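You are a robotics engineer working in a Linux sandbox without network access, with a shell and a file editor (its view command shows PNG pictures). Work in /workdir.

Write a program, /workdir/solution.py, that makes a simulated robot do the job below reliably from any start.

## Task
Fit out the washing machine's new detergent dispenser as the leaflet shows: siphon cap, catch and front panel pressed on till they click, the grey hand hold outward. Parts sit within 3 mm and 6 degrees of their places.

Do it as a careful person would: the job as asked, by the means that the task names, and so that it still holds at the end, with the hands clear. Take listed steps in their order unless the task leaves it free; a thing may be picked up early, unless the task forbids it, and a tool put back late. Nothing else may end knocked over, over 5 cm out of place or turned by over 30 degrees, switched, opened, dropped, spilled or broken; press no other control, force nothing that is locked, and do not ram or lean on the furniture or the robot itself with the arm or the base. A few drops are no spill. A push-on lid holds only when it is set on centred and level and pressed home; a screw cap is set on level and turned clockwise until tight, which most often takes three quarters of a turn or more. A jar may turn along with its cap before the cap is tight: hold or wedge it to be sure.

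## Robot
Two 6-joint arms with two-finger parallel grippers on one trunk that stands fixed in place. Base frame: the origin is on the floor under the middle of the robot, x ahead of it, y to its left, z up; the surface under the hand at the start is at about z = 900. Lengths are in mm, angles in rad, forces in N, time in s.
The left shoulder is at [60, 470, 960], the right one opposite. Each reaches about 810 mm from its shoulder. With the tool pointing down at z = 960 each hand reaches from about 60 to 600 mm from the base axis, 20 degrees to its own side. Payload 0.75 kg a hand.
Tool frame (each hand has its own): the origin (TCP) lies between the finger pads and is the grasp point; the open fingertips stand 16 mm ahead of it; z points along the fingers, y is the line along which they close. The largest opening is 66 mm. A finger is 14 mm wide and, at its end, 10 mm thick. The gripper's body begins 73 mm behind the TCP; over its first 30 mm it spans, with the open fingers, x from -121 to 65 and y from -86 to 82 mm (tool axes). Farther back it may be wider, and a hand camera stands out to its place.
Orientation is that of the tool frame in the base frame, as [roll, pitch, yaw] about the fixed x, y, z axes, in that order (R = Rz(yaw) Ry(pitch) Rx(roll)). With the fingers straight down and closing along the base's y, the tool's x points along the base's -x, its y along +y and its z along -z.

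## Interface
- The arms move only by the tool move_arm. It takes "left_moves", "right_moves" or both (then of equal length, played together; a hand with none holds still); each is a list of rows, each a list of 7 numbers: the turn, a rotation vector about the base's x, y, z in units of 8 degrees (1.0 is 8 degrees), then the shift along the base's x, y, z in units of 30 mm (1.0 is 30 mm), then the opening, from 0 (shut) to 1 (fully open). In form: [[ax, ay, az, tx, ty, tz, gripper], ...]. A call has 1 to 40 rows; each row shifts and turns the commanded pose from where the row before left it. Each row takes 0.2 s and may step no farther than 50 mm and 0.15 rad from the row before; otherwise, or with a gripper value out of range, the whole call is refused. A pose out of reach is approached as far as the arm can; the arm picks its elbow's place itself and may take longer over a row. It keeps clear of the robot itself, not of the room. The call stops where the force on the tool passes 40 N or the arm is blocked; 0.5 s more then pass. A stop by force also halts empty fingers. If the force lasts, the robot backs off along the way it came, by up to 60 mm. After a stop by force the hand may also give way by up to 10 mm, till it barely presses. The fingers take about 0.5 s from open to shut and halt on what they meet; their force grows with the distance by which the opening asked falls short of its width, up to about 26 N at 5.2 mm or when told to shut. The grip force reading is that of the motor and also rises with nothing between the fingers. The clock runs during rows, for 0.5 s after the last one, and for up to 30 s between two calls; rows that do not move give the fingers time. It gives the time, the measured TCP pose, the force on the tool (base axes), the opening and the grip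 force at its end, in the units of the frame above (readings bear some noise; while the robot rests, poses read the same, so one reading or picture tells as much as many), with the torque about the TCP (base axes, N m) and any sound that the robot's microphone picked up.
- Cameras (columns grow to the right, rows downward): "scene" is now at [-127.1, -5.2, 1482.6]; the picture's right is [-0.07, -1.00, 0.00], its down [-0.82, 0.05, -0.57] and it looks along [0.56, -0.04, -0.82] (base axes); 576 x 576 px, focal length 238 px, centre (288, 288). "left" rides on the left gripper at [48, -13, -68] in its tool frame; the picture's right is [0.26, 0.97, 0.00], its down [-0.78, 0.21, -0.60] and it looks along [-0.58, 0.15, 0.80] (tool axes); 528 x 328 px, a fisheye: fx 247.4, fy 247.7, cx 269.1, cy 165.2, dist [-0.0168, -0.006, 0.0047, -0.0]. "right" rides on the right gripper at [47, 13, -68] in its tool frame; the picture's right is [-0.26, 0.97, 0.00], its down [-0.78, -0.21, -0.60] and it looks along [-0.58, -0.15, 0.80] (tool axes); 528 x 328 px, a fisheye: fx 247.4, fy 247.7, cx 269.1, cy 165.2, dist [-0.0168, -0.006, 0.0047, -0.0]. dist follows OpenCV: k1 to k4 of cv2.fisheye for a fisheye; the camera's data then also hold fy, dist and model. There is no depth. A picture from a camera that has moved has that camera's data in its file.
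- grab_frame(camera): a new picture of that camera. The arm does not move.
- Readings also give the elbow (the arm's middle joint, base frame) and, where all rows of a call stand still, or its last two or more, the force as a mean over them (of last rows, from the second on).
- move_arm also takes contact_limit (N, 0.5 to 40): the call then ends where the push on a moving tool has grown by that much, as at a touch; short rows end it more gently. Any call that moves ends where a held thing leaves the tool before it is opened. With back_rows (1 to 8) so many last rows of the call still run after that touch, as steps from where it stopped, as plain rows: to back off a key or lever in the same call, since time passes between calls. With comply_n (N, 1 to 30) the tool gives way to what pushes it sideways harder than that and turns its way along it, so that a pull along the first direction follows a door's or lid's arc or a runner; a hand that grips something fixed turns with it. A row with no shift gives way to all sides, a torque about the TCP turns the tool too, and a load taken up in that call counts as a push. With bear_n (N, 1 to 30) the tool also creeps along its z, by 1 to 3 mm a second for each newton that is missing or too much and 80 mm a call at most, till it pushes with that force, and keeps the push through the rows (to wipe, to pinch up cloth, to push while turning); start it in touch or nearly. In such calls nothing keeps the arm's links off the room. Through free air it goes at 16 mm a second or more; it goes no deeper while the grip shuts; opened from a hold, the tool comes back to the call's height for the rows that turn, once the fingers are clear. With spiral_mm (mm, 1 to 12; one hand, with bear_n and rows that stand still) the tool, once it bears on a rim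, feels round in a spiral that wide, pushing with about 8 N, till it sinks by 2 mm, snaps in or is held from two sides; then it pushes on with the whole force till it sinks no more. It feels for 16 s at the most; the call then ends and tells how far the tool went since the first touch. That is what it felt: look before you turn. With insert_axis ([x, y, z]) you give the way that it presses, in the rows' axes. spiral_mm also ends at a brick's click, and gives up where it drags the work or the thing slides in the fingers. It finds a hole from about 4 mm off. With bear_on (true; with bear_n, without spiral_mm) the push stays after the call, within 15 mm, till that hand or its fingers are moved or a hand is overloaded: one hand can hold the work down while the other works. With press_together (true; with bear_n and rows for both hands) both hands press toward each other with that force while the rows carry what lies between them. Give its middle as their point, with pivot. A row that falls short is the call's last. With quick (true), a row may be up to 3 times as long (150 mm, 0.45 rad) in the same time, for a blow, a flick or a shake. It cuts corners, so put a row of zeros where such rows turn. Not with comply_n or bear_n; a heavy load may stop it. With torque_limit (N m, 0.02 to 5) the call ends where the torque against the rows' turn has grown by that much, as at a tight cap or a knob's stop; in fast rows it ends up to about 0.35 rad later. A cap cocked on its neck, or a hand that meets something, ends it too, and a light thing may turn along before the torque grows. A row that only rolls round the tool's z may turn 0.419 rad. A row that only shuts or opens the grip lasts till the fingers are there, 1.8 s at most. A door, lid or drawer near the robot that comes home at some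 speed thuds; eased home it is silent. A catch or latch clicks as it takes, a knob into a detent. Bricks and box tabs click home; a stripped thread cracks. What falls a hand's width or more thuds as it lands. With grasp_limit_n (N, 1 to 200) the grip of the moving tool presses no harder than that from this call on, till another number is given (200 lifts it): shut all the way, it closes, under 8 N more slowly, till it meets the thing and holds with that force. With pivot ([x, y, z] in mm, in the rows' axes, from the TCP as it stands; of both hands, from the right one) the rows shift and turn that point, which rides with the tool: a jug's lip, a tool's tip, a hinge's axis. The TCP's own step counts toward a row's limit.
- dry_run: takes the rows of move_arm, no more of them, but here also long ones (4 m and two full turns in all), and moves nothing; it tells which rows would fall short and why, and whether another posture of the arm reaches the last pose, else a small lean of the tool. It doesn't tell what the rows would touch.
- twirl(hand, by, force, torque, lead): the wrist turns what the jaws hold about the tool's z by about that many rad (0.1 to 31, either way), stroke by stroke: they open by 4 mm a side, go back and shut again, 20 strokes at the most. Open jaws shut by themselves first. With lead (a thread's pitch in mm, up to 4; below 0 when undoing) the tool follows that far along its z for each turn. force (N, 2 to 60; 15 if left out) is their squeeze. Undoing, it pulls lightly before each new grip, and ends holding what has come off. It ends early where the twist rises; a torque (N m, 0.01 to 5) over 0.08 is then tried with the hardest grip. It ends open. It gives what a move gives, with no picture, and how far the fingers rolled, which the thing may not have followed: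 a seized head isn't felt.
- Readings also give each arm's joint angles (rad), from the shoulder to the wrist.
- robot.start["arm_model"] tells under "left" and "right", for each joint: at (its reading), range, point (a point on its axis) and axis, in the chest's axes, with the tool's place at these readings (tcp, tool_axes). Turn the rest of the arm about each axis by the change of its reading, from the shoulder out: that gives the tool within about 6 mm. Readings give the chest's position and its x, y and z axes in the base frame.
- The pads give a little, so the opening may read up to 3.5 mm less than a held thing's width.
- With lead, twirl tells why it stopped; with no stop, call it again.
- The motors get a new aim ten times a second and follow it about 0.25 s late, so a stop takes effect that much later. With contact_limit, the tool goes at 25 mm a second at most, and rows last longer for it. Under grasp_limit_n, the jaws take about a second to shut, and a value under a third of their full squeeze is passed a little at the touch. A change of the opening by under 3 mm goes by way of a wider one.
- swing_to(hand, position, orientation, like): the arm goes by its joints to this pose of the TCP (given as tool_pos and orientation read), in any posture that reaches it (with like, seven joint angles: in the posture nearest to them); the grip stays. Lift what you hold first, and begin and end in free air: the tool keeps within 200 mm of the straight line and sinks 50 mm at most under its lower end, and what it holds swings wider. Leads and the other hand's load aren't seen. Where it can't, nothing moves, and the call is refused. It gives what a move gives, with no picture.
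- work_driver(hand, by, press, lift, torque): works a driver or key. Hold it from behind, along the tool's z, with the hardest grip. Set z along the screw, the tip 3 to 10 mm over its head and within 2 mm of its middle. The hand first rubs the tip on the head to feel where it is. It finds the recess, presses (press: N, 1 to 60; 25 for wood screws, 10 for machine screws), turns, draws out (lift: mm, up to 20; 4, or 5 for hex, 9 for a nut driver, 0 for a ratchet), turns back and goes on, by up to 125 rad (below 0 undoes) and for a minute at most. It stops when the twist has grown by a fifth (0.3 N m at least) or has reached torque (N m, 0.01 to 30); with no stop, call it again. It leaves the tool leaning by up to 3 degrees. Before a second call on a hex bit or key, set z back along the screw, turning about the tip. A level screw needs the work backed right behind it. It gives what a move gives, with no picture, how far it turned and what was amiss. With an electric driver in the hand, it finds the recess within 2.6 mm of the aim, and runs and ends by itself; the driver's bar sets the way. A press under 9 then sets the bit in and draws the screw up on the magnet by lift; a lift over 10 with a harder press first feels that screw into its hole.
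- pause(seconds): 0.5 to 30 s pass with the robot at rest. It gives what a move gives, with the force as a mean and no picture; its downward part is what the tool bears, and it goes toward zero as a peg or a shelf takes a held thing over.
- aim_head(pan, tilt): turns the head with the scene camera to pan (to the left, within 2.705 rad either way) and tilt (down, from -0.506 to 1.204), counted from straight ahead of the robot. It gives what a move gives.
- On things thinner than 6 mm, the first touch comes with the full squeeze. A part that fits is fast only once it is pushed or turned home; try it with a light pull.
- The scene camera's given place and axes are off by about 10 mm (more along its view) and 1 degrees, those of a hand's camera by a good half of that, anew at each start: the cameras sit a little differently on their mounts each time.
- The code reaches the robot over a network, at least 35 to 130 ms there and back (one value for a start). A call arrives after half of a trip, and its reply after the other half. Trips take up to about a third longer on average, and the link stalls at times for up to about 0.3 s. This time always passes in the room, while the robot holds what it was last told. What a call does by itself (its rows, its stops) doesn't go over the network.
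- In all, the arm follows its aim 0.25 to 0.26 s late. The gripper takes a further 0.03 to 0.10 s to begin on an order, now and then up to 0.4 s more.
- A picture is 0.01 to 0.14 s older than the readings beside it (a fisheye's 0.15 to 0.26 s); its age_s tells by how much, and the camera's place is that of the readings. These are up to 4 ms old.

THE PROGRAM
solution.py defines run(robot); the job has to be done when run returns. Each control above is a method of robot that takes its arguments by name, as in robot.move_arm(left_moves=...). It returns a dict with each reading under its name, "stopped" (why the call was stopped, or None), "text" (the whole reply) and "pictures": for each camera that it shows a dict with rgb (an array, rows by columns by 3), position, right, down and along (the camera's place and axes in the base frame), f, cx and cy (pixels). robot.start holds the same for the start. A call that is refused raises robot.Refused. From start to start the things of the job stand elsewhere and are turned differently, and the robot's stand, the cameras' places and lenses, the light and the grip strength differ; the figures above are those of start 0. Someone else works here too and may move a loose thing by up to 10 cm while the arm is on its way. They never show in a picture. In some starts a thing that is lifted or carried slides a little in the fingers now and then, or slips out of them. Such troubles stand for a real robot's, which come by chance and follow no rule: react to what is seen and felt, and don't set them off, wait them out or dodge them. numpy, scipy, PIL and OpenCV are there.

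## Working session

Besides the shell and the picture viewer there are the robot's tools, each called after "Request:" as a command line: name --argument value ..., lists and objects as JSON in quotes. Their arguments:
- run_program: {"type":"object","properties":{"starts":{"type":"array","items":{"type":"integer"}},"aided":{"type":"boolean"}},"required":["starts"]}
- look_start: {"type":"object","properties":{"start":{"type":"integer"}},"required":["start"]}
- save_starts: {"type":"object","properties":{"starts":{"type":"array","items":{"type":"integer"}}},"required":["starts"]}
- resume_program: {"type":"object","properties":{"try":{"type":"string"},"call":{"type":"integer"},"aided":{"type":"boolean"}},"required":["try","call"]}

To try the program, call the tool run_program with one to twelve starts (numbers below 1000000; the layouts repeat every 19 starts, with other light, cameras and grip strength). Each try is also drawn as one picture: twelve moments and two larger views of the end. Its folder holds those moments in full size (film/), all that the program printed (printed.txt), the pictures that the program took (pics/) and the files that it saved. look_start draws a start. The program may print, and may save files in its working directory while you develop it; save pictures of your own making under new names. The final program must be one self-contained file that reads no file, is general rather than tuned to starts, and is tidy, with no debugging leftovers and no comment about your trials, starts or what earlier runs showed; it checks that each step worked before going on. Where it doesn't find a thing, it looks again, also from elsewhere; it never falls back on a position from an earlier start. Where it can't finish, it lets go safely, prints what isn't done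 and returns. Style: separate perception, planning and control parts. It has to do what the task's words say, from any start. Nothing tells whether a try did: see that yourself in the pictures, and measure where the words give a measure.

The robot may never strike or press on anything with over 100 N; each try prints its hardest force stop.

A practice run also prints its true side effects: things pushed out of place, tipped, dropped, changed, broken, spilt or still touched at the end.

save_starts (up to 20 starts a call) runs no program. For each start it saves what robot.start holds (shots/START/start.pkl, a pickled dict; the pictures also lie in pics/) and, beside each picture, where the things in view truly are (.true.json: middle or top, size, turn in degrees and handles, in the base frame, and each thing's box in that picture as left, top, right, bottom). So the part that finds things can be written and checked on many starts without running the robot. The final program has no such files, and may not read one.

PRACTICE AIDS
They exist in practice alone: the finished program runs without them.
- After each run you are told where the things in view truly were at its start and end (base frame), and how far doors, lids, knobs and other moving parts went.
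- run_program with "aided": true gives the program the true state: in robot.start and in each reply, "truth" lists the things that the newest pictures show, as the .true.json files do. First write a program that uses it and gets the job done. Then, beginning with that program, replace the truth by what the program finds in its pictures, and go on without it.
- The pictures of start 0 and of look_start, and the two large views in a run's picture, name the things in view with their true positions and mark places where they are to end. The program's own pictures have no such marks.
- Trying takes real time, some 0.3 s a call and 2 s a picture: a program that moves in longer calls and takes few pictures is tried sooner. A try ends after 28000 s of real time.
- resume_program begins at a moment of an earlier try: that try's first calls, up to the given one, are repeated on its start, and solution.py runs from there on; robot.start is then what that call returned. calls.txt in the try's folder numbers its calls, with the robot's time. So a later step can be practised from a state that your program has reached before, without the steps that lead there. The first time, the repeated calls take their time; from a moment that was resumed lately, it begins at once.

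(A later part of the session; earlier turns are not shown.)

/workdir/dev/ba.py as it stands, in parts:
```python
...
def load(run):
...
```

```bash
cd /workdir; cat dev/xlib.py dev/vis0.py
```

```text
import numpy as np, cv2, pickle, json, time, os, sys
from scipy.spatial.transform import Rotation as Rot
DOWN=np.diag([-1.,1.,-1.])
def rv(v): return Rot.from_rotvec(v).as_matrix()
def pose(r,h): return np.array(r[h+'_tool_pos'],float), Rot.from_euler('xyz',r[h+'_orientation']).as_matrix()
def ori(yaw=0,pitch=0,roll=0):
    return rv([0,0,np.radians(yaw)])@rv([0,-np.radians(pitch),0])@rv([np.radians(roll),0,0])@DOWN
class X:
    def __init__(s,robot):
        s.robot=robot; s.r=robot.start; s.cmd={h:pose(s.r,h) for h in('left','right')}; s.g={'left':1.,'right':1.}; s.log=[]
    def go(s,h,p,R=None,g=None,step=30,**k):
        p0,R0=s.cmd[h]; p=np.array(p,float); R=R0 if R is None else R
        if g is not None: s.g[h]=g
        w=Rot.from_matrix(R@R0.T).as_rotvec(); d=p-p0
        n=int(max(1,np.ceil(np.linalg.norm(d)/step),np.ceil(np.linalg.norm(w)/0.13)))
        row=[*(w/n/np.radians(8)),*(d/n/30),s.g[h]]
        s.r=s.robot.move_arm(**{h+'_moves':[[float(a) for a in row]]*n},**k); s.cmd[h]=(p,R)
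        pm,Rm=pose(s.r,h)
        print(h,'cmd',p.round(1),'err',(pm-p).round(1),np.degrees(Rot.from_matrix(Rm@R.T).as_rotvec()).round(1),'F',s.r[h+'_contact_force'],'stop',s.r['stopped'],'t',s.r['time_s'],list(s.r.get('pictures',{})))
        return s.r
    def snap(s,cam,tag=''):
        r=s.robot.grab_frame(camera=cam); r['tag']=tag; r['last']={k:v for k,v in s.r.items() if k!='pictures'}; s.log.append(r); return r
    def save(s): pickle.dump(s.log,open('log.pkl','wb'))
SIDE={'left':-1.,'right':1.}
LIM=np.array([[-3.054,3.054],[-1.815,1.2217],[0.035,3.106],[-3.054,3.054],[-1.832,2.199],[-3.054,3.054]])
def Rz(a): return rv([0,0,a])
def Ry(a): return rv([0,a,0])
def fk(h,q):
    s=SIDE[h]; S=np.array([60,-470*s,960.])
    R0=Rz(s*q[0]); E=S+R0@Ry(q[1])@[60,0,300]; R3=R0@Ry(q[1]+q[2]); W=E+R3@[0,0,300]
    R=R3@Rz(s*q[3])@Ry(q[4])@Rz(s*q[5]); return W+R@[0,0,200],R,E,W
def ik(h,p,R):
    s=SIDE[h]; S=np.array([60,-470*s,960.]); w=np.array(p)-R[:,2]*200-S
    az=np.arctan2(w[1],w[0]); r=np.hypot(w[0],w[1]); d=np.linalg.norm(w); a=np.hypot(60,300); b=300
    c=(d*d-a*a-b*b)/(2*a*b)
    if abs(c)>1: return None
    e=np.arccos(c); up=np.arctan2(r,w[2])-np.arctan2(b*np.sin(e),a+b*np.cos(e))
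    q1=up-np.arctan2(60,300); q2=up+e-q1
    M=(Rz(az)@Ry(q1+q2)).T@R
    q4=np.arccos(np.clip(M[2,2],-1,1)); q3=np.arctan2(M[1,2],M[0,2]); q5=np.arctan2(M[2,1],-M[2,0])
    return np.array([s*az,q1,q2,s*q3,q4,s*q5])
def ok(h,p,R,m=0.05):
    q=ik(h,p,R)
    return q is not None and (q>LIM[:,0]+m).all() and (q<LIM[:,1]-m).all() and q[2]>0.35
def truth(r,name):
    for t in r['truth']:
        if name in t['name'] : return t
CAMP={'left':np.array([47.5,-12.5,-68.2]),'right':np.array([47.5,12.5,-68.2])}
def hand_pts():
    P=[[x,y,16] for x in(-7,7) for y in(-43,43,0)]
    P+=[[x,y,z] for x in(-121,-60,0,65) for y in(-86,0,86) for z in(-73,-110)]
    P+=[[x,y,-55] for x in(30,70) for y in(-30,30)]+[[x,y,-30] for x in(-20,20) for y in(-70,70)]
    return np.array(P,float)
HP=hand_pts()
def boxes_from(T,skip=()):
    B=[]
    for t in T:
        if 'size' in t and not any(k in t['name'] for k in skip):
            B.append((np.array(t['centre']),Rz(np.radians(t['yaw'])),np.array(t['size'])/2))
    return B
def clear(p,R,B,m=20):
    P=p+HP@R.T
    if P[:,2].min()<900+m: return False
    for c,Rb,hs in B:
        d=np.maximum(np.abs((P-c)@Rb)-hs,0)
        if np.linalg.norm(d,axis=1).min()<m: return False
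    return True
def view_pose(h,target,az,el,dist,B,m=18,angs=(22,30,12,40)):
    a,e=np.radians([az,el]); d=np.array([np.cos(a)*np.cos(e),np.sin(a)*np.cos(e),-np.sin(e)])
    c=np.array(target)-d*dist
    best=None
    for ang in angs:
      t=np.array([-np.sin(np.radians(ang)),-CAMP[h][1]/100*np.sin(np.radians(ang))*2,np.cos(np.radians(ang))]); t/=np.linalg.norm(t)
      for roll in np.radians([0,20,-20,45,-45,70,-70,90,-90,135,-135,180]):
        R0=Rz(a)@Rot.align_vectors([Rz(-a)@d,[0,1,0]],[t,[0,1,0]],weights=[100,1])[0].as_matrix()
        R=rv(d*roll)@R0; p=c-R@CAMP[h]
        if ok(h,p,R,0.12) and abs(ik(h,p,R)[3])<1.6 and ik(h,p,R)[4]>0.25 and clear(p,R,B,m): return p,R
def path_ok(h,a,b,B,m=12):
    w=Rot.from_matrix(b[1]@a[1].T).as_rotvec(); q0=ik(h,*a)
    for t in np.linspace(0,1,25):
        p=a[0]+(b[0]-a[0])*t; R=rv(w*t)@a[1]
        if not ok(h,p,R,0.04) or not clear(p,R,B,m): return False
        q=ik(h,p,R)
        if np.abs(q-q0).max()>0.6: return False
        q0=q
    return True
def goto(x,h,b,B,home):
    a=x.cmd[h]
    if path_ok(h,a,b,B): x.go(h,*b); return True
    up=lambda z,k:(z[0]+(home[0]-z[0])*k+[0,0,10],z[1])
    for k in(0.3,0.6,1):
        W=[a,up(a,k),up(b,k),b]
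        if all(path_ok(h,W[i],W[i+1],B) for i in range(3)):
            for w in W[1:]: x.go(h,*w)
            return True
    W=[a,up(a,.6),home,up(b,.6),b]
    if all(path_ok(h,W[i],W[i+1],B) for i in range(4)):
        for w in W[1:]: x.go(h,*w)
        return True
    print('no path'); return False
def local(t,p): return np.array([t['centre'][0],t['centre'][1],900.])+Rz(np.radians(t['yaw']))@np.array(p,float)
import sys; sys.path.insert(0,'/workdir/dev')
exec(open('/workdir/src/a_base.py').read()); exec(open('/workdir/src/b_shape.py').read())
import pickle, json
class Picture:
    def __init__(s,d):
        s.rgb=d['rgb']; s.d=d
        R=np.array([d['right'],d['down'],d['along']],float).T; u,_,vt=np.linalg.svd(R)
        s.camera=pose(d['position'],u@vt)
        s.f=np.array([d['f'],d.get('fy',d['f'])]); s.c=np.array([d['cx'],d['cy']]); s.k=d.get('dist')
        s.col=cv2.GaussianBlur(s.rgb.astype(np.float32),(0,0),0.6)
        g=s.col.mean(2); s.mask=cv2.dilate(cv2.morphologyEx((g<0.30*np.percentile(g,85)).astype(np.uint8),cv2.MORPH_OPEN,np.ones((5,5))),np.ones((9,9)))>0
    def project(s,P):
        if s.k is None: return P[...,:2]/np.maximum(P[...,2:],1)*s.f+s.c
        r=np.hypot(P[...,0],P[...,1])+1e-9; th=np.arctan2(r,P[...,2]); k=s.k; t2=th*th
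        return P[...,:2]*(th*(1+t2*(k[0]+t2*(k[1]+t2*(k[2]+t2*k[3]))))/r)[...,None]*s.f+s.c
    def rays(s,uv):
        d=(np.asarray(uv,float)-s.c)/s.f
        if s.k is None: return unit(np.concatenate([d,np.ones_like(d[...,:1])],-1))
        r=length(d)+1e-9; th=r.copy(); k=s.k
        for _ in range(6): t2=th*th; th=r/(1+t2*(k[0]+t2*(k[1]+t2*(k[2]+t2*k[3]))))
        return np.concatenate([d*(np.sin(th)/r)[...,None],np.cos(th)[...,None]],-1)
    def usable(s,uv,m=3):
        h,w=s.mask.shape; i=np.rint(uv).astype(int)
        ok=(i[:,0]>=m)&(i[:,0]<w-m)&(i[:,1]>=m)&(i[:,1]<h-m)
        ok[ok]=~s.mask[i[ok,1],i[ok,0]]; return ok
def geom(pic,T,P,Tn,In):
    """T: body in camera"""
    Pc=apply(T,P); uv=pic.project(Pc); R=T[:3,:3]
    t=unit(pic.project(Pc+0.1*Tn@R.T)-uv); n=np.c_[-t[:,1],t[:,0]]
    n*=np.sign(((pic.project(Pc+0.1*In@R.T)-uv)*n).sum(1)+1e-12)[:,None]
    return Pc,uv,t,n
def profiles(img,uv,t,n,S):
    out=0
    for a in(-1.5,0,1.5):
        q=(uv[:,None]+a*t[:,None]+S[None,:,None]*n[:,None]).astype(np.float32)
        out=out+cv2.remap(img,q[...,0],q[...,1],cv2.INTER_LINEAR,borderMode=cv2.BORDER_REPLICATE)/3
    return out
def measure(pic,shape,T,reach,colour=None):
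    eye=inverse(T)[:3,3]; P,Tn,In,kind=shape.edges_from(eye); idx=np.nonzero(shape.last_seen)[0]
    Pc,uv,t,n=geom(pic,T,P,Tn,In); ok=pic.usable(uv)
    idx,P,Tn,In,kind,Pc,uv,t,n=[a[ok] for a in(idx,P,Tn,In,kind,Pc,uv,t,n)]
    S=np.arange(-reach-1,reach+1.01,0.5); pr=profiles(pic.col,uv,t,n,S)
    g=(pr[:,2:]-pr[:,:-2]); S=S[1:-1]; lum=g.mean(2); mag=np.sqrt((g*g).mean(2))
    if colour is None:
        e=np.where((kind==2)[:,None],np.where(lum>0,lum,-0.25*lum),np.where((kind==3)[:,None],np.where(lum>0,mag,0.35*mag),0.6*mag))
    else:
        e=np.where((kind%2==1)[:,None],np.where(g@colour>0,mag,0.1*mag),0.5*mag)
    pk=(e[:,1:-1]>e[:,:-2])&(e[:,1:-1]>=e[:,2:])
    off=S[1:-1]+0.25*(e[:,:-2]-e[:,2:])/np.minimum(e[:,:-2]+e[:,2:]-2*e[:,1:-1],-1e-6)
    w=np.where(pk,e[:,1:-1]**2/(e[:,1:-1]**2+8**2),0); off=np.where(pk,off,0)
    J3=np.stack([((pic.project(Pc+0.05*a)-uv)*n).sum(1)/0.05 for a in np.eye(3)],1)
    return dict(P=P,Pc=Pc,uv=uv,n=n,off=off,w=w,J3=J3,kind=kind,idx=idx)
def assign(m,pred,sig):
    l=m['w']*np.exp(-0.5*((m['off']-pred[:,None])/sig)**2); s=l.sum(1)
    return (l*m['off']).sum(1)/(s+1e-9), s/(s+0.25), l.max(1)
def fit(pic,shape,T0,cov,sigs=(6,4,3,2,1.4,1,0.8),colour=None,start=None):
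    T=T0 if start is None else start; info=np.linalg.inv(cov)
    for sig in sigs:
        m=measure(pic,shape,T,np.ceil(2.5*sig),colour)
        if len(m['P'])<10: return T,0,m
        J=np.c_[m['J3'],np.cross(m['Pc']-T[:3,3],m['J3'])]; d=np.zeros(6); d0=step_between(T0,T)
        for _ in range(6):
            tg,w,q=assign(m,J@d,sig); W=w/(sig*sig*4)
            d=np.linalg.solve((J.T*W)@J+info,(J.T*W)@tg-info@d0)
        T=nudged(T,d)
    return T,q.mean(),m
def draw(pic,items,sc=3,flip=True,crop=None):
    im=cv2.resize(np.ascontiguousarray(pic.rgb[:,:,::-1]),None,fx=sc,fy=sc,interpolation=cv2.INTER_CUBIC)
    for shape,T,col in items:
        P=shape.edges_from(inverse(T)[:3,3])[0]; uv=pic.project(apply(T,P)); ok=pic.usable(uv,0)
        for u,o in zip(uv,ok):
            if o: cv2.circle(im,(int(round((u[0]+.5)*sc-.5)),int(round((u[1]+.5)*sc-.5))),1 if sc>2.5 else 0,col,-1)
    if crop is not None:
        x,y,r=crop; im=cv2.getRectSubPix(im,(int(2*r*sc),int(2*r*sc)),(float((x+.5)*sc),float((y+.5)*sc)))
    return np.ascontiguousarray(im[::-1,::-1]) if flip else im
def grid(t,out,cols=2):
    H=max(a.shape[0] for a in t);W=max(a.shape[1] for a in t)
    t=[np.pad(a,((0,H-a.shape[0]),(0,W-a.shape[1]),(0,0))) for a in t]
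    while len(t)%cols: t.append(np.zeros_like(t[0]))
    cv2.imwrite(out,np.vstack([np.hstack(t[i:i+cols]) for i in range(0,len(t),cols)]))
def truth(r,name):
    for t in r['truth']:
        if name in t['name'] : return t
def tpose(t): return pose([t['centre'][0],t['centre'][1],t['foot_top_z'][0]],turn(Z*t['yaw']*DEG))
def tool(r,h): return pose(r[h+'_tool_pos'],Rotation.from_euler('xyz',r[h+'_orientation']).as_matrix())
DP=dict(x0=-92,w=2.5,H=51,d1a=35.5,d1b=38,d2a=-14,d2b=-11.5,fl=3,footw=50,footh=3,tx0=-108,tx1=-102,tw=35,th=27,
  gx0=30,gx1=32.5,gx2=38,gx3=40.5,gd=5,gh=48,lx0=-78,lx1=-75.5,lx2=6,lx3=8.5,ld=4,lh=48,ledge=35,ledged=3,
  px=82,py=12,pr=4.5,ph=42,cr=9,ch=8,bx0=85,bh=36,qx0=92,qx1=103,qy0=48,qy1=57,qh=47,wx=2.5)
def dispenser(p,spacing=2.0):
    g=type('P',(),p); W=70; x1=118
    B=[(g.x0,x1,-W,W,0,g.fl,0),(g.x0,x1,-W,-W+g.w,0,g.H,0),(g.x0,x1,W-g.w,W,0,g.H,0),(g.x0,g.x0+g.wx,-W,W,0,g.H,0),(x1-g.wx,x1,-W,W,0,g.H,0),
       (g.x0+1,x1-1,g.d1a,g.d1b,1,g.H,0),(g.x0+1,x1-1,g.d2a,g.d2b,1,g.H,0),(-118,g.x0+1,-g.footw,g.footw,0,g.footh,0),(g.tx0,g.tx1,-g.tw,g.tw,1,g.th,0.5),
       (g.bx0,x1-1,g.d1b-1,W-1,1,g.bh,0),(g.qx0,g.qx1,g.qy0,g.qy1,g.bh-2,g.qh,0.5)]
    for a,b in((g.gx0,g.gx1),(g.gx2,g.gx3)): B+=[(a,b,-W+1,-W+g.w+g.gd,1,g.gh,0),(a,b,g.d2a-g.gd,g.d2a+1,1,g.gh,0)]
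    for a,b in((g.lx0,g.lx1),(g.lx2,g.lx3)): B+=[(a,b,g.d2b-1,g.d2b+g.ld,1,g.lh,0),(a,b,g.d1a-g.ld,g.d1a+1,1,g.lh,0)]
    B+=[(g.lx1-1,g.lx2+1,g.d2b-1,g.d2b+g.ledged,1,g.ledge,0),(g.lx1-1,g.lx2+1,g.d1a-g.ledged,g.d1a+1,1,g.ledge,0)]
    return Shape(B,[(g.px,g.py,g.pr,1,g.ph,0.3),(g.px,g.py,g.cr,1,g.ch,0)],spacing)
def cam_cov(T,sh=6,an=2.5*DEG): return moved_to(spread(sh,an),T[:3,3])
```

```bash
cd /workdir; cat dev/ba.py dev/sheet.py solution.py; cat dev/g6.py
```

```text
from vis0 import *
np.set_printoptions(suppress=True,precision=2,linewidth=170)
def bundle(make,p,free,views,sigs,prior_sd=3.0,colour=None,verbose=True,groups=None):
    """views: list of [pic, T, T0, cov, extra]; make(p,extra)->shape; groups: views sharing a pose"""
    p=dict(p); p0=dict(p); groups=groups or list(range(len(views))); G=max(groups)+1; n=len(free)
    for sig in sigs:
        cache={}; Ms=[]
        for (pic,T,T0,cov,ex),g in zip(views,groups):
            key=repr(ex)
            if key not in cache: cache[key]=(make(p,ex),[make({**p,k:p[k]+1e-5},ex) for k in free])
            S,Sd=cache[key]; m=measure(pic,S,T,np.ceil(2.5*sig),colour); eye=inverse(T)[:3,3]
            def allpts(s):
                P=s.edges_from(eye)[0]; A=np.full((len(s.last_seen),3),np.nan); A[s.last_seen]=P; return A
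            A=allpts(S)[m['idx']]; Jp=np.zeros((len(A),n))
            for k,s in enumerate(Sd):
                B=allpts(s)
                if len(B)!=len(S.last_seen): print('count',free[k]); continue
                d=np.nan_to_num((B[m['idx']]-A)/1e-5); d[length(d)>20]=0; Jp[:,k]=((d@T[:3,:3].T)*m['J3']).sum(1)
            Ms.append((m,np.c_[Jp,m['J3'],np.cross(m['Pc']-T[:3,3],m['J3'])],np.r_[np.arange(n),n+6*g+np.arange(6)]))
        d=np.zeros(n+6*G)
        for it in range(8):
            H=np.zeros((len(d),len(d))); b=np.zeros(len(d)); H[:n,:n]+=np.eye(n)/prior_sd**2; b[:n]-=np.array([p[k]-p0[k] for k in free])/prior_sd**2; Q=[]; done=set()
            for (m,J,ix),(pic,T,T0,cov,ex),g in zip(Ms,views,groups):
                tg,w,q=assign(m,J@d[ix],sig); W=w/(sig*sig*4); Q.append(q.mean() if len(q) else 0)
                H[np.ix_(ix,ix)]+=(J.T*W)@J; b[ix]+=(J.T*W)@tg
                if g not in done:
                    done.add(g); I=np.linalg.inv(cov); H[np.ix_(ix[n:],ix[n:])]+=I; b[ix[n:]]-=I@step_between(T0,T)
            d=np.linalg.solve(H,b)
        for k,f in enumerate(free): p[f]+=d[k]
        for v,g in zip(views,groups): v[1]=nudged(v[1],d[n+6*g:n+6*g+6])
        if verbose: print(sig,'q',np.mean(Q).round(3))
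    sd=np.sqrt(np.diag(np.linalg.inv(H))[:n])
    print(', '.join(f'{k}={p[k]:.2f}({s:.2f})' for k,s in zip(free,sd)))
    return p,Q
class Wire:
    def __init__(s,segs):
        P=[];T=[];I=[]
        for a,b,i,n in segs:
            a,b=np.array(a,float),np.array(b,float); t=(np.arange(n)+.5)[:,None]/n
            P.append(a+t*(b-a)); T.append(unit(b-a)+0*t); I.append(np.array(i,float)+0*t)
        s.P,s.T,s.I=map(np.concatenate,(P,T,I)); s.last_seen=np.ones(len(s.P),bool)
    def edges_from(s,eye): return s.P,s.T,s.I,np.ones(len(s.P),int)
from scipy.spatial import ConvexHull
class Hull:
    def __init__(s,V): s.V=np.array(V,float); s.planes=np.unique(ConvexHull(s.V).equations.round(5),axis=0)
    def entry(s,o,d,m=0):
        a=s.planes[:,:3]@o+s.planes[:,3]-m; b=d@s.planes[:,:3].T; t=-a/np.where(np.abs(b)<1e-9,1e-9,b)
        lo=np.maximum(np.where(b<0,t,-1e9).max(1),0); hi=np.where(b>=0,t,1e9).min(1); return np.where(lo<hi,lo,np.inf)
def finger_hulls(o):
    H=[]
    inner=lambda z:0.097*(16-z)
    wedge=[(x,y,16) for x in(-4.85,4.85) for y in(0,2.3)]+[(17,inner(-40),-40),(16.3,25,-39),(-26,inner(-45),-45),(-26,22,-45)]
    base=[(x,y,z) for x,z in((17,-39),(-26,-44),(-33,-66),(17,-76),(-33,-76)) for y in(inner(z),27)]
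    bulge=[(14.5+10.5*np.cos(a),y,-52+10.5*np.sin(a)) for a in np.arange(12)*np.pi/6 for y in(6,26.5)]
    for s in(-1,1):
        for V in(wedge,base,bulge): V=np.array(V); H.append(Hull(np.c_[V[:,0],s*(o/2+V[:,1]),V[:,2]]))
    return H
def open_wire(o=66):
    segs=[]
    for s in(-1,1):
        f=lambda x,y,z:np.array((x,s*(o/2+y),z))
        A,B,G,Ao,Do=f(4.85,0,16),f(-4.85,0,16),f(-26.06,5.75,-45),f(4.85,2.3,16),f(16.12,24.68,-38)
        segs+=[(A,B,(0,0,-1),10),(Ao,Ao*.25+.75*Do,(0,-s,0),40),(B,G,(1,0,0),40)]
    return Wire(segs)
def mount(d,c,h):
    pic=Picture(c); pic.mask[:]=False; pic.col=np.sqrt(pic.col+10)*16; rng=np.random.default_rng(0)
    T0=inverse(pic.camera)@tool(d,h); cov=moved_to(spread((4,4,8),0.5*DEG),T0[:3,3]); S=open_wire(d[h+'_opening'])
    T,q,_=max((fit(pic,S,T0,cov,(8,5,3,2,1,.8),colour=-np.ones(3),start=nudged(T0,rng.multivariate_normal(np.zeros(6),cov))) for k in range(25)),key=lambda a:a[1])
    return inverse(T),q
def set_mask(pic,M,o):
    h,w=pic.mask.shape; uu,vv=np.meshgrid(np.arange(0,w,2)+.5,np.arange(0,h,2)+.5); r=pic.rays(np.c_[uu.ravel(),vv.ravel()]); d=r@M[:3,:3].T
    dep=np.min([H.entry(M[:3,3],d) for H in finger_hulls(o)],0); dep[r[:,2]<np.cos(1.08)]=0
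    dep=cv2.resize(np.minimum(dep,1e4).reshape(uu.shape).astype(np.float32),(w,h),interpolation=cv2.INTER_NEAREST)
    pic.depth=cv2.erode(dep,np.ones((7,7))); pic.mask=pic.depth<9e3
def load(run):
    L=pickle.load(open(f'/workdir/runs/{run}/log.pkl','rb')); M={}
    for r in L:
        h=list(r['pictures'])[0]; r['h']=h; r['pic']=Picture(r['pictures'][h])
        if h!='scene' and h not in M and r['last'][h+'_opening']>60: M[h],q=mount(r['last'],r['pictures'][h],h); print(run,h,M[h][:3,3],q)
    for r in L:
        if r['h']!='scene': set_mask(r['pic'],M[r['h']],r['last'][r['h']+'_opening']); r['M']=M[r['h']]
    return L
import pickle,numpy as np,cv2,sys
def sheet(imgs,out,cols=2,scale=1.7,flip=True,labels=None):
    t=[]
    for i,im in enumerate(imgs):
        im=im[:,:,::-1]
        if flip: im=im[::-1,::-1]
        im=cv2.resize(np.ascontiguousarray(im),None,fx=scale,fy=scale,interpolation=cv2.INTER_CUBIC)
        if labels: cv2.putText(im,str(labels[i]),(5,20),0,0.6,(0,255,255),2)
        t.append(im)
    H=max(a.shape[0] for a in t);W=max(a.shape[1] for a in t)
    t=[np.pad(a,((0,H-a.shape[0]),(0,W-a.shape[1]),(0,0))) for a in t]
    while len(t)%cols: t.append(np.zeros_like(t[0]))
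    cv2.imwrite(out,np.vstack([np.hstack(t[i:i+cols]) for i in range(0,len(t),cols)]))
if __name__=='__main__':
    L=pickle.load(open(sys.argv[1]+'/log.pkl','rb'))
    idx=[int(a) for a in sys.argv[3].split(',')]
    sheet([list(L[i]['pictures'].values())[0]['rgb'] for i in idx],sys.argv[2],labels=idx,cols=int(sys.argv[4]) if len(sys.argv)>4 else 2,scale=float(sys.argv[5]) if len(sys.argv)>5 else 1.7)
import numpy as np, cv2, pickle, json, time, os, sys
from scipy.spatial.transform import Rotation as Rot
DOWN=np.diag([-1.,1.,-1.])
def rv(v): return Rot.from_rotvec(v).as_matrix()
def pose(r,h): return np.array(r[h+'_tool_pos'],float), Rot.from_euler('xyz',r[h+'_orientation']).as_matrix()
def ori(yaw=0,pitch=0,roll=0):
    return rv([0,0,np.radians(yaw)])@rv([0,-np.radians(pitch),0])@rv([np.radians(roll),0,0])@DOWN
class X:
    def __init__(s,robot):
        s.robot=robot; s.r=robot.start; s.cmd={h:pose(s.r,h) for h in('left','right')}; s.g={'left':1.,'right':1.}; s.log=[]
    def go(s,h,p,R=None,g=None,step=30,**k):
        p0,R0=s.cmd[h]; p=np.array(p,float); R=R0 if R is None else R
        if g is not None: s.g[h]=g
        w=Rot.from_matrix(R@R0.T).as_rotvec(); d=p-p0
        n=int(max(1,np.ceil(np.linalg.norm(d)/step),np.ceil(np.linalg.norm(w)/0.13)))
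        row=[*(w/n/np.radians(8)),*(d/n/30),s.g[h]]
        s.r=s.robot.move_arm(**{h+'_moves':[[float(a) for a in row]]*n},**k); s.cmd[h]=(p,R)
        pm,Rm=pose(s.r,h)
        print(h,'cmd',p.round(1),'err',(pm-p).round(1),np.degrees(Rot.from_matrix(Rm@R.T).as_rotvec()).round(1),'F',s.r[h+'_contact_force'],'stop',s.r['stopped'],'t',s.r['time_s'],list(s.r.get('pictures',{})))
        return s.r
    def snap(s,cam,tag=''):
        r=s.robot.grab_frame(camera=cam); r['tag']=tag; r['last']={k:v for k,v in s.r.items() if k!='pictures'}; s.log.append(r); return r
    def save(s): pickle.dump(s.log,open('log.pkl','wb'))
SIDE={'left':-1.,'right':1.}
LIM=np.array([[-3.054,3.054],[-1.815,1.2217],[0.035,3.106],[-3.054,3.054],[-1.832,2.199],[-3.054,3.054]])
def Rz(a): return rv([0,0,a])
def Ry(a): return rv([0,a,0])
def fk(h,q):
    s=SIDE[h]; S=np.array([60,-470*s,960.])
    R0=Rz(s*q[0]); E=S+R0@Ry(q[1])@[60,0,300]; R3=R0@Ry(q[1]+q[2]); W=E+R3@[0,0,300]
    R=R3@Rz(s*q[3])@Ry(q[4])@Rz(s*q[5]); return W+R@[0,0,200],R,E,W
def ik(h,p,R):
    s=SIDE[h]; S=np.array([60,-470*s,960.]); w=np.array(p)-R[:,2]*200-S
    az=np.arctan2(w[1],w[0]); r=np.hypot(w[0],w[1]); d=np.linalg.norm(w); a=np.hypot(60,300); b=300
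    c=(d*d-a*a-b*b)/(2*a*b)
    if abs(c)>1: return None
    e=np.arccos(c); up=np.arctan2(r,w[2])-np.arctan2(b*np.sin(e),a+b*np.cos(e))
    q1=up-np.arctan2(60,300); q2=up+e-q1
    M=(Rz(az)@Ry(q1+q2)).T@R
    q4=np.arccos(np.clip(M[2,2],-1,1)); q3=np.arctan2(M[1,2],M[0,2]); q5=np.arctan2(M[2,1],-M[2,0])
    return np.array([s*az,q1,q2,s*q3,q4,s*q5])
def ok(h,p,R,m=0.05):
    q=ik(h,p,R)
    return q is not None and (q>LIM[:,0]+m).all() and (q<LIM[:,1]-m).all() and q[2]>0.35
def truth(r,name):
    for t in r['truth']:
        if name in t['name'] : return t
CAMP={'left':np.array([47.5,-12.5,-68.2]),'right':np.array([47.5,12.5,-68.2])}
def hand_pts():
    P=[[x,y,16] for x in(-7,7) for y in(-43,43,0)]
    P+=[[x,y,z] for x in(-121,-60,0,65) for y in(-86,0,86) for z in(-73,-110)]
    P+=[[x,y,-55] for x in(30,70) for y in(-30,30)]+[[x,y,-30] for x in(-20,20) for y in(-70,70)]
    return np.array(P,float)
HP=hand_pts()
def boxes_from(T,skip=()):
    B=[]
    for t in T:
        if 'size' in t and not any(k in t['name'] for k in skip):
            B.append((np.array(t['centre']),Rz(np.radians(t['yaw'])),np.array(t['size'])/2))
    return B
def clear(p,R,B,m=20):
    P=p+HP@R.T
    if P[:,2].min()<900+m: return False
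    for c,Rb,hs in B:
        d=np.maximum(np.abs((P-c)@Rb)-hs,0)
        if np.linalg.norm(d,axis=1).min()<m: return False
    return True
def view_pose(h,target,az,el,dist,B,m=18,angs=(22,30,12,40)):
    a,e=np.radians([az,el]); d=np.array([np.cos(a)*np.cos(e),np.sin(a)*np.cos(e),-np.sin(e)])
    c=np.array(target)-d*dist
    best=None
    for ang in angs:
      t=np.array([-np.sin(np.radians(ang)),-CAMP[h][1]/100*np.sin(np.radians(ang))*2,np.cos(np.radians(ang))]); t/=np.linalg.norm(t)
      for roll in np.radians([0,20,-20,45,-45,70,-70,90,-90,135,-135,180]):
        R0=Rz(a)@Rot.align_vectors([Rz(-a)@d,[0,1,0]],[t,[0,1,0]],weights=[100,1])[0].as_matrix()
        R=rv(d*roll)@R0; p=c-R@CAMP[h]
        if ok(h,p,R,0.12) and abs(ik(h,p,R)[3])<1.6 and ik(h,p,R)[4]>0.25 and clear(p,R,B,m): return p,R
def path_ok(h,a,b,B,m=12):
    w=Rot.from_matrix(b[1]@a[1].T).as_rotvec(); q0=ik(h,*a)
    for t in np.linspace(0,1,25):
        p=a[0]+(b[0]-a[0])*t; R=rv(w*t)@a[1]
        if not ok(h,p,R,0.04) or not clear(p,R,B,m): return False
        q=ik(h,p,R)
        if np.abs(q-q0).max()>0.6: return False
        q0=q
    return True
def goto(x,h,b,B,home):
    a=x.cmd[h]
    if path_ok(h,a,b,B): x.go(h,*b); return True
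    up=lambda z,k:(z[0]+(home[0]-z[0])*k+[0,0,10],z[1])
    for k in(0.3,0.6,1):
        W=[a,up(a,k),up(b,k),b]
        if all(path_ok(h,W[i],W[i+1],B) for i in range(3)):
            for w in W[1:]: x.go(h,*w)
            return True
    W=[a,up(a,.6),home,up(b,.6),b]
    if all(path_ok(h,W[i],W[i+1],B) for i in range(4)):
        for w in W[1:]: x.go(h,*w)
        return True
    print('no path'); return False
def local(t,p): return np.array([t['centre'][0],t['centre'][1],900.])+Rz(np.radians(t['yaw']))@np.array(p,float)
def run(robot):
    x=X(robot); T={t['name']:t for t in robot.start['truth']}
    t0=time.time()
    x.go('left',[330,200,1090],ori(-30,0)); x.go('right',[330,-260,1090],ori(30,0))
    for g in (1,.7,.45,.25,0):
        for h in ('left','right'):
            x.go(h,x.cmd[h][0],g=g); x.r=robot.pause(seconds=0.5); x.snap(h,f'finger {g}')
    x.go('left',[330,200,1090],ori(-30,0),g=1); x.go('right',[330,-260,1090],ori(30,0),g=1)
    print('real',time.time()-t0)
    x.go('right',[290,-210,1110],ori(90,45))
    for yaw in (-130,-90,-45,0,45,90):
        x.go('left',[290,40,1090],ori(yaw,0)); x.snap('right',f'outside {yaw}')
    x.go('right',[300,-260,1110],ori(40,0))
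    h='left'
    x.go(h,[330,200,1090],ori(-30,0))
    x.go(h,[440,215,1030],ori(-30,0))
    print('real',time.time()-t0)
    q0=ik(h,*x.cmd[h]); F=[]
    for j in range(6):
        amp=[0.03,0.04,0.05,0.06,0.06,0.08][j]
        seq=list(np.linspace(0,1,5)[1:])+list(np.linspace(1,-1,13)[1:])+list(np.linspace(-1,1,13)[1:])+[0]
        for k,a in enumerate(seq):
            q=q0.copy(); q[j]+=a*amp; p,R,_,_=fk(h,q)
            r=x.go(h,p,R); F.append((j,q,{k:v for k,v in r.items() if k!='truth'}))
            if k in(3,7,9,11,15,19,21,23,27): x.snap(h,f'fric {j} {k}')
        r=robot.pause(seconds=3); F.append((j,q,{k:v for k,v in r.items() if k!='truth'}))
    pickle.dump(F,open('fric.pkl','wb'))
    print('real',time.time()-t0)
    x.save()
from ba import *
A=load('004_start6')[:21]; B=load('003_start0')[8:14]; C=load('005_start3')
ims=[]
for r in (A[3],C[4],C[6],C[7]):
    im=r['pic'].rgb[:,:,::-1].copy(); im[r['pic'].mask,2]=160; ims.append(cv2.resize(im,None,fx=1.4,fy=1.4)[::-1,::-1])
grid(ims,'view/b.png')
L=A+B+[C[i] for i in(0,8,16,30)]; S4=dispenser(DP,6); rng=np.random.default_rng(0); views=[]
for i,r in enumerate(L):
    pic=r['pic']; W=tpose(truth(r,'detergent')); T0=inverse(pic.camera)@W; cov=cam_cov(T0)
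    best=max((fit(pic,S4,T0,cov,(6,4,2.5,1.5,1),start=nudged(T0,rng.multivariate_normal(np.zeros(6),cov*0.6))) for k in range(20)),key=lambda a:a[1]*len(a[2]['P']))
    views.append([pic,best[0],T0,cov,0])
p={k:v+rng.uniform(-.01,.01) for k,v in DP.items()}
p.update(gx0=28.51,gx1=31.02,gx2=36.53,gx3=39.04,lx0=-79.01,lx1=-76.52,lx2=5.03,lx3=7.54,ledge=40.01,tx0=-111.02,tx1=-105.03,tw=32.01,qy0=50.01,qy1=59.02,qx0=94.03,qx1=105.04,px=83.01,py=13.02)
free=[k for k in DP if k not in('fl',)]
p,Q=bundle(lambda p,e:dispenser(p),p,free,views,(3,2.5,2,1.5,1.2,1,.8,.8))
print(np.round(Q,2)); pickle.dump((p,views),open('dev/disp_ba.pkl','wb'))
S=dispenser(p,1); grid([draw(views[i][0],[(S,views[i][1],(0,0,255))],1.8) for i in (2,7,11,20)],'view/a.png')
```

```bash
cd /workdir; python3 - <<'E'
import pickle
L=pickle.load(open('runs/004_start6/log.pkl','rb'))
for i,r in enumerate(L): print(i,list(r['pictures']),r['tag'])
print(L[0]['truth'])
E
python3 dev/sheet.py runs/004_start6 view/a.png 2,7,11,20 2 1.8; python3 dev/sheet.py runs/004_start6 view/b.png 21,23,25,27,29,31 2 1.6; ls start0/pics runs/004_start6
```

```text
0 ['left'] d
1 ['left'] disp (0, 0, 30) 0 80
2 ['left'] disp (0, 0, 30) -45 60
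3 ['left'] disp (0, 0, 30) -90 60
4 ['left'] disp (0, 0, 30) 0 55
5 ['left'] disp (0, 0, 30) 45 55
6 ['left'] disp (0, 0, 30) 90 65
7 ['left'] disp (30, -45, 40) 0 85
8 ['left'] disp (30, -45, 40) -45 60
9 ['left'] disp (30, -45, 40) 45 60
10 ['left'] disp (30, -45, 40) -100 65
11 ['left'] disp (30, -45, 40) 100 65
12 ['left'] disp (30, -45, 40) 0 45
13 ['left'] disp (30, -45, 40) 180 70
14 ['left'] disp (-50, 5, 40) 0 85
15 ['left'] disp (-50, 5, 40) -45 60
16 ['left'] disp (-50, 5, 40) 45 60
17 ['left'] disp (-50, 5, 40) -100 65
18 ['left'] disp (-50, 5, 40) 0 45
19 ['left'] disp (-50, 5, 40) 180 70
20 ['left'] disp (-108, 0, 20) -45 60
21 ['right'] blue liquid flap 30 85
22 ['right'] blue liquid flap 30 55
23 ['right'] blue liquid flap 30 30
24 ['right'] green release catch 30 85
25 ['right'] green release catch 30 55
26 ['right'] green release catch -20 50
27 ['right'] green release catch 80 50
28 ['right'] green release catch 130 60
29 ['right'] green release catch -70 60
30 ['right'] green release catch 30 30
31 ['right'] green release catch 90 30
32 ['right'] dispenser front panel 30 85
33 ['right'] dispenser front panel 30 55
34 ['right'] dispenser front panel 80 50
35 ['right'] dispenser front panel 130 60
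36 ['right'] dispenser front panel 30 30
37 ['right'] dispenser front panel 90 30
[{'name': 'white detergent dispenser', 'centre': [450.0, 274.0, 925.0], 'size': [236.0, 140.0, 51.0], 'yaw': -2.0, 'tilt': 0, 'foot_top_z': [900.0, 951.0]}, {'name': 'blue liquid flap', 'centre': [420.0, -332.0, 936.0], 'size': [10.0, 52.0, 60.0], 'yaw': -106.0, 'tilt': 1, 'foot_top_z': [906.0, 966.0]}, {'name': 'purple softener cover', 'centre': [474.0, -198.0, 914.0], 'size': [80.0, 46.0, 28.0], 'yaw': 85.0, 'tilt': 0, 'foot_top_z': [900.0, 928.0]}, {'name': 'blue siphon cap', 'centre': [431.0, -120.0, 926.0], 'size': [19.0, 19.0, 52.0], 'yaw': -80.0, 'tilt': 0, 'foot_top_z': [900.0, 952.0]}, {'name': 'green release catch', 'centre': [362.0, -255.0, 911.0], 'size': [34.0, 17.0, 22.0], 'yaw': -67.0, 'tilt': 0, 'foot_top_z': [900.0, 922.0]}, {'name': 'dispenser front panel', 'centre': [385.0, 56.0, 934.0], 'size': [26.0, 160.0, 68.0], 'yaw': 125.0, 'tilt': 0, 'foot_top_z': [900.0, 968.0]}, {'name': 'floor spray bottle head', 'centre': [639.0, 267.0, 1036.0], 'size': [92.0, 33.0, 248.0], 'yaw': -78.0, 'tilt': 0, 'foot_top_z': [912.0, 1160.0]}, {'name': 'floor spray bottle', 'centre': [640.0, 260.0, 1003.0], 'size': [75.0, 75.0, 207.0], 'yaw': -78.0, 'tilt': 0, 'foot_top_z': [900.0, 1107.0]}, {'name': 'flap stand', 'centre': [420.0, -332.0, 911.0], 'size': [44.0, 70.0, 22.0], 'yaw': -106.0, 'tilt': 0, 'foot_top_z': [900.0, 922.0]}, {'name': 'oven mode dial', 'centre': [249.0, -260.0, 798.0], 'handles': [[246.0, -260.0, 798.0]], 'moves': 'turns', 'axis': [1.0, 0.0, 0.0], 'pivot': [260.0, -260.0, 798.0], 'now': 0.0, 'shut_open': [0.0, 270.0]}, {'name': 'top drawer', 'centre': [506.0, 135.0, 772.0], 'handles': [[252.0, 135.0, 789.0]], 'moves': 'slides', 'axis': [-1.0, 0.0, 0.0], 'now': 0.0, 'shut_open':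 [0.0, 475.0]}, {'name': 'leaflet', 'centre': [424.0, 623.0, 1033.0], 'size': [420.0, 193.0, 265.0], 'yaw': -89.0, 'tilt': 0, 'foot_top_z': [900.0, 1165.0]}, {'name': 'sponge', 'centre': [630.0, -270.0, 916.0], 'corners': [[673.0, -302.0, 903.0], [643.0, -218.0, 903.0], [587.0, -238.0, 917.0], [617.0, -322.0, 929.0]], 'top_z': 932.0}]
runs/004_start6:
calls.txt
film
film.png
log.pkl
pics
printed.txt
solution.py

start0/pics:
000_left.json
000_left.png
000_right.json
000_right.png
000_scene.json
000_scene.png
```

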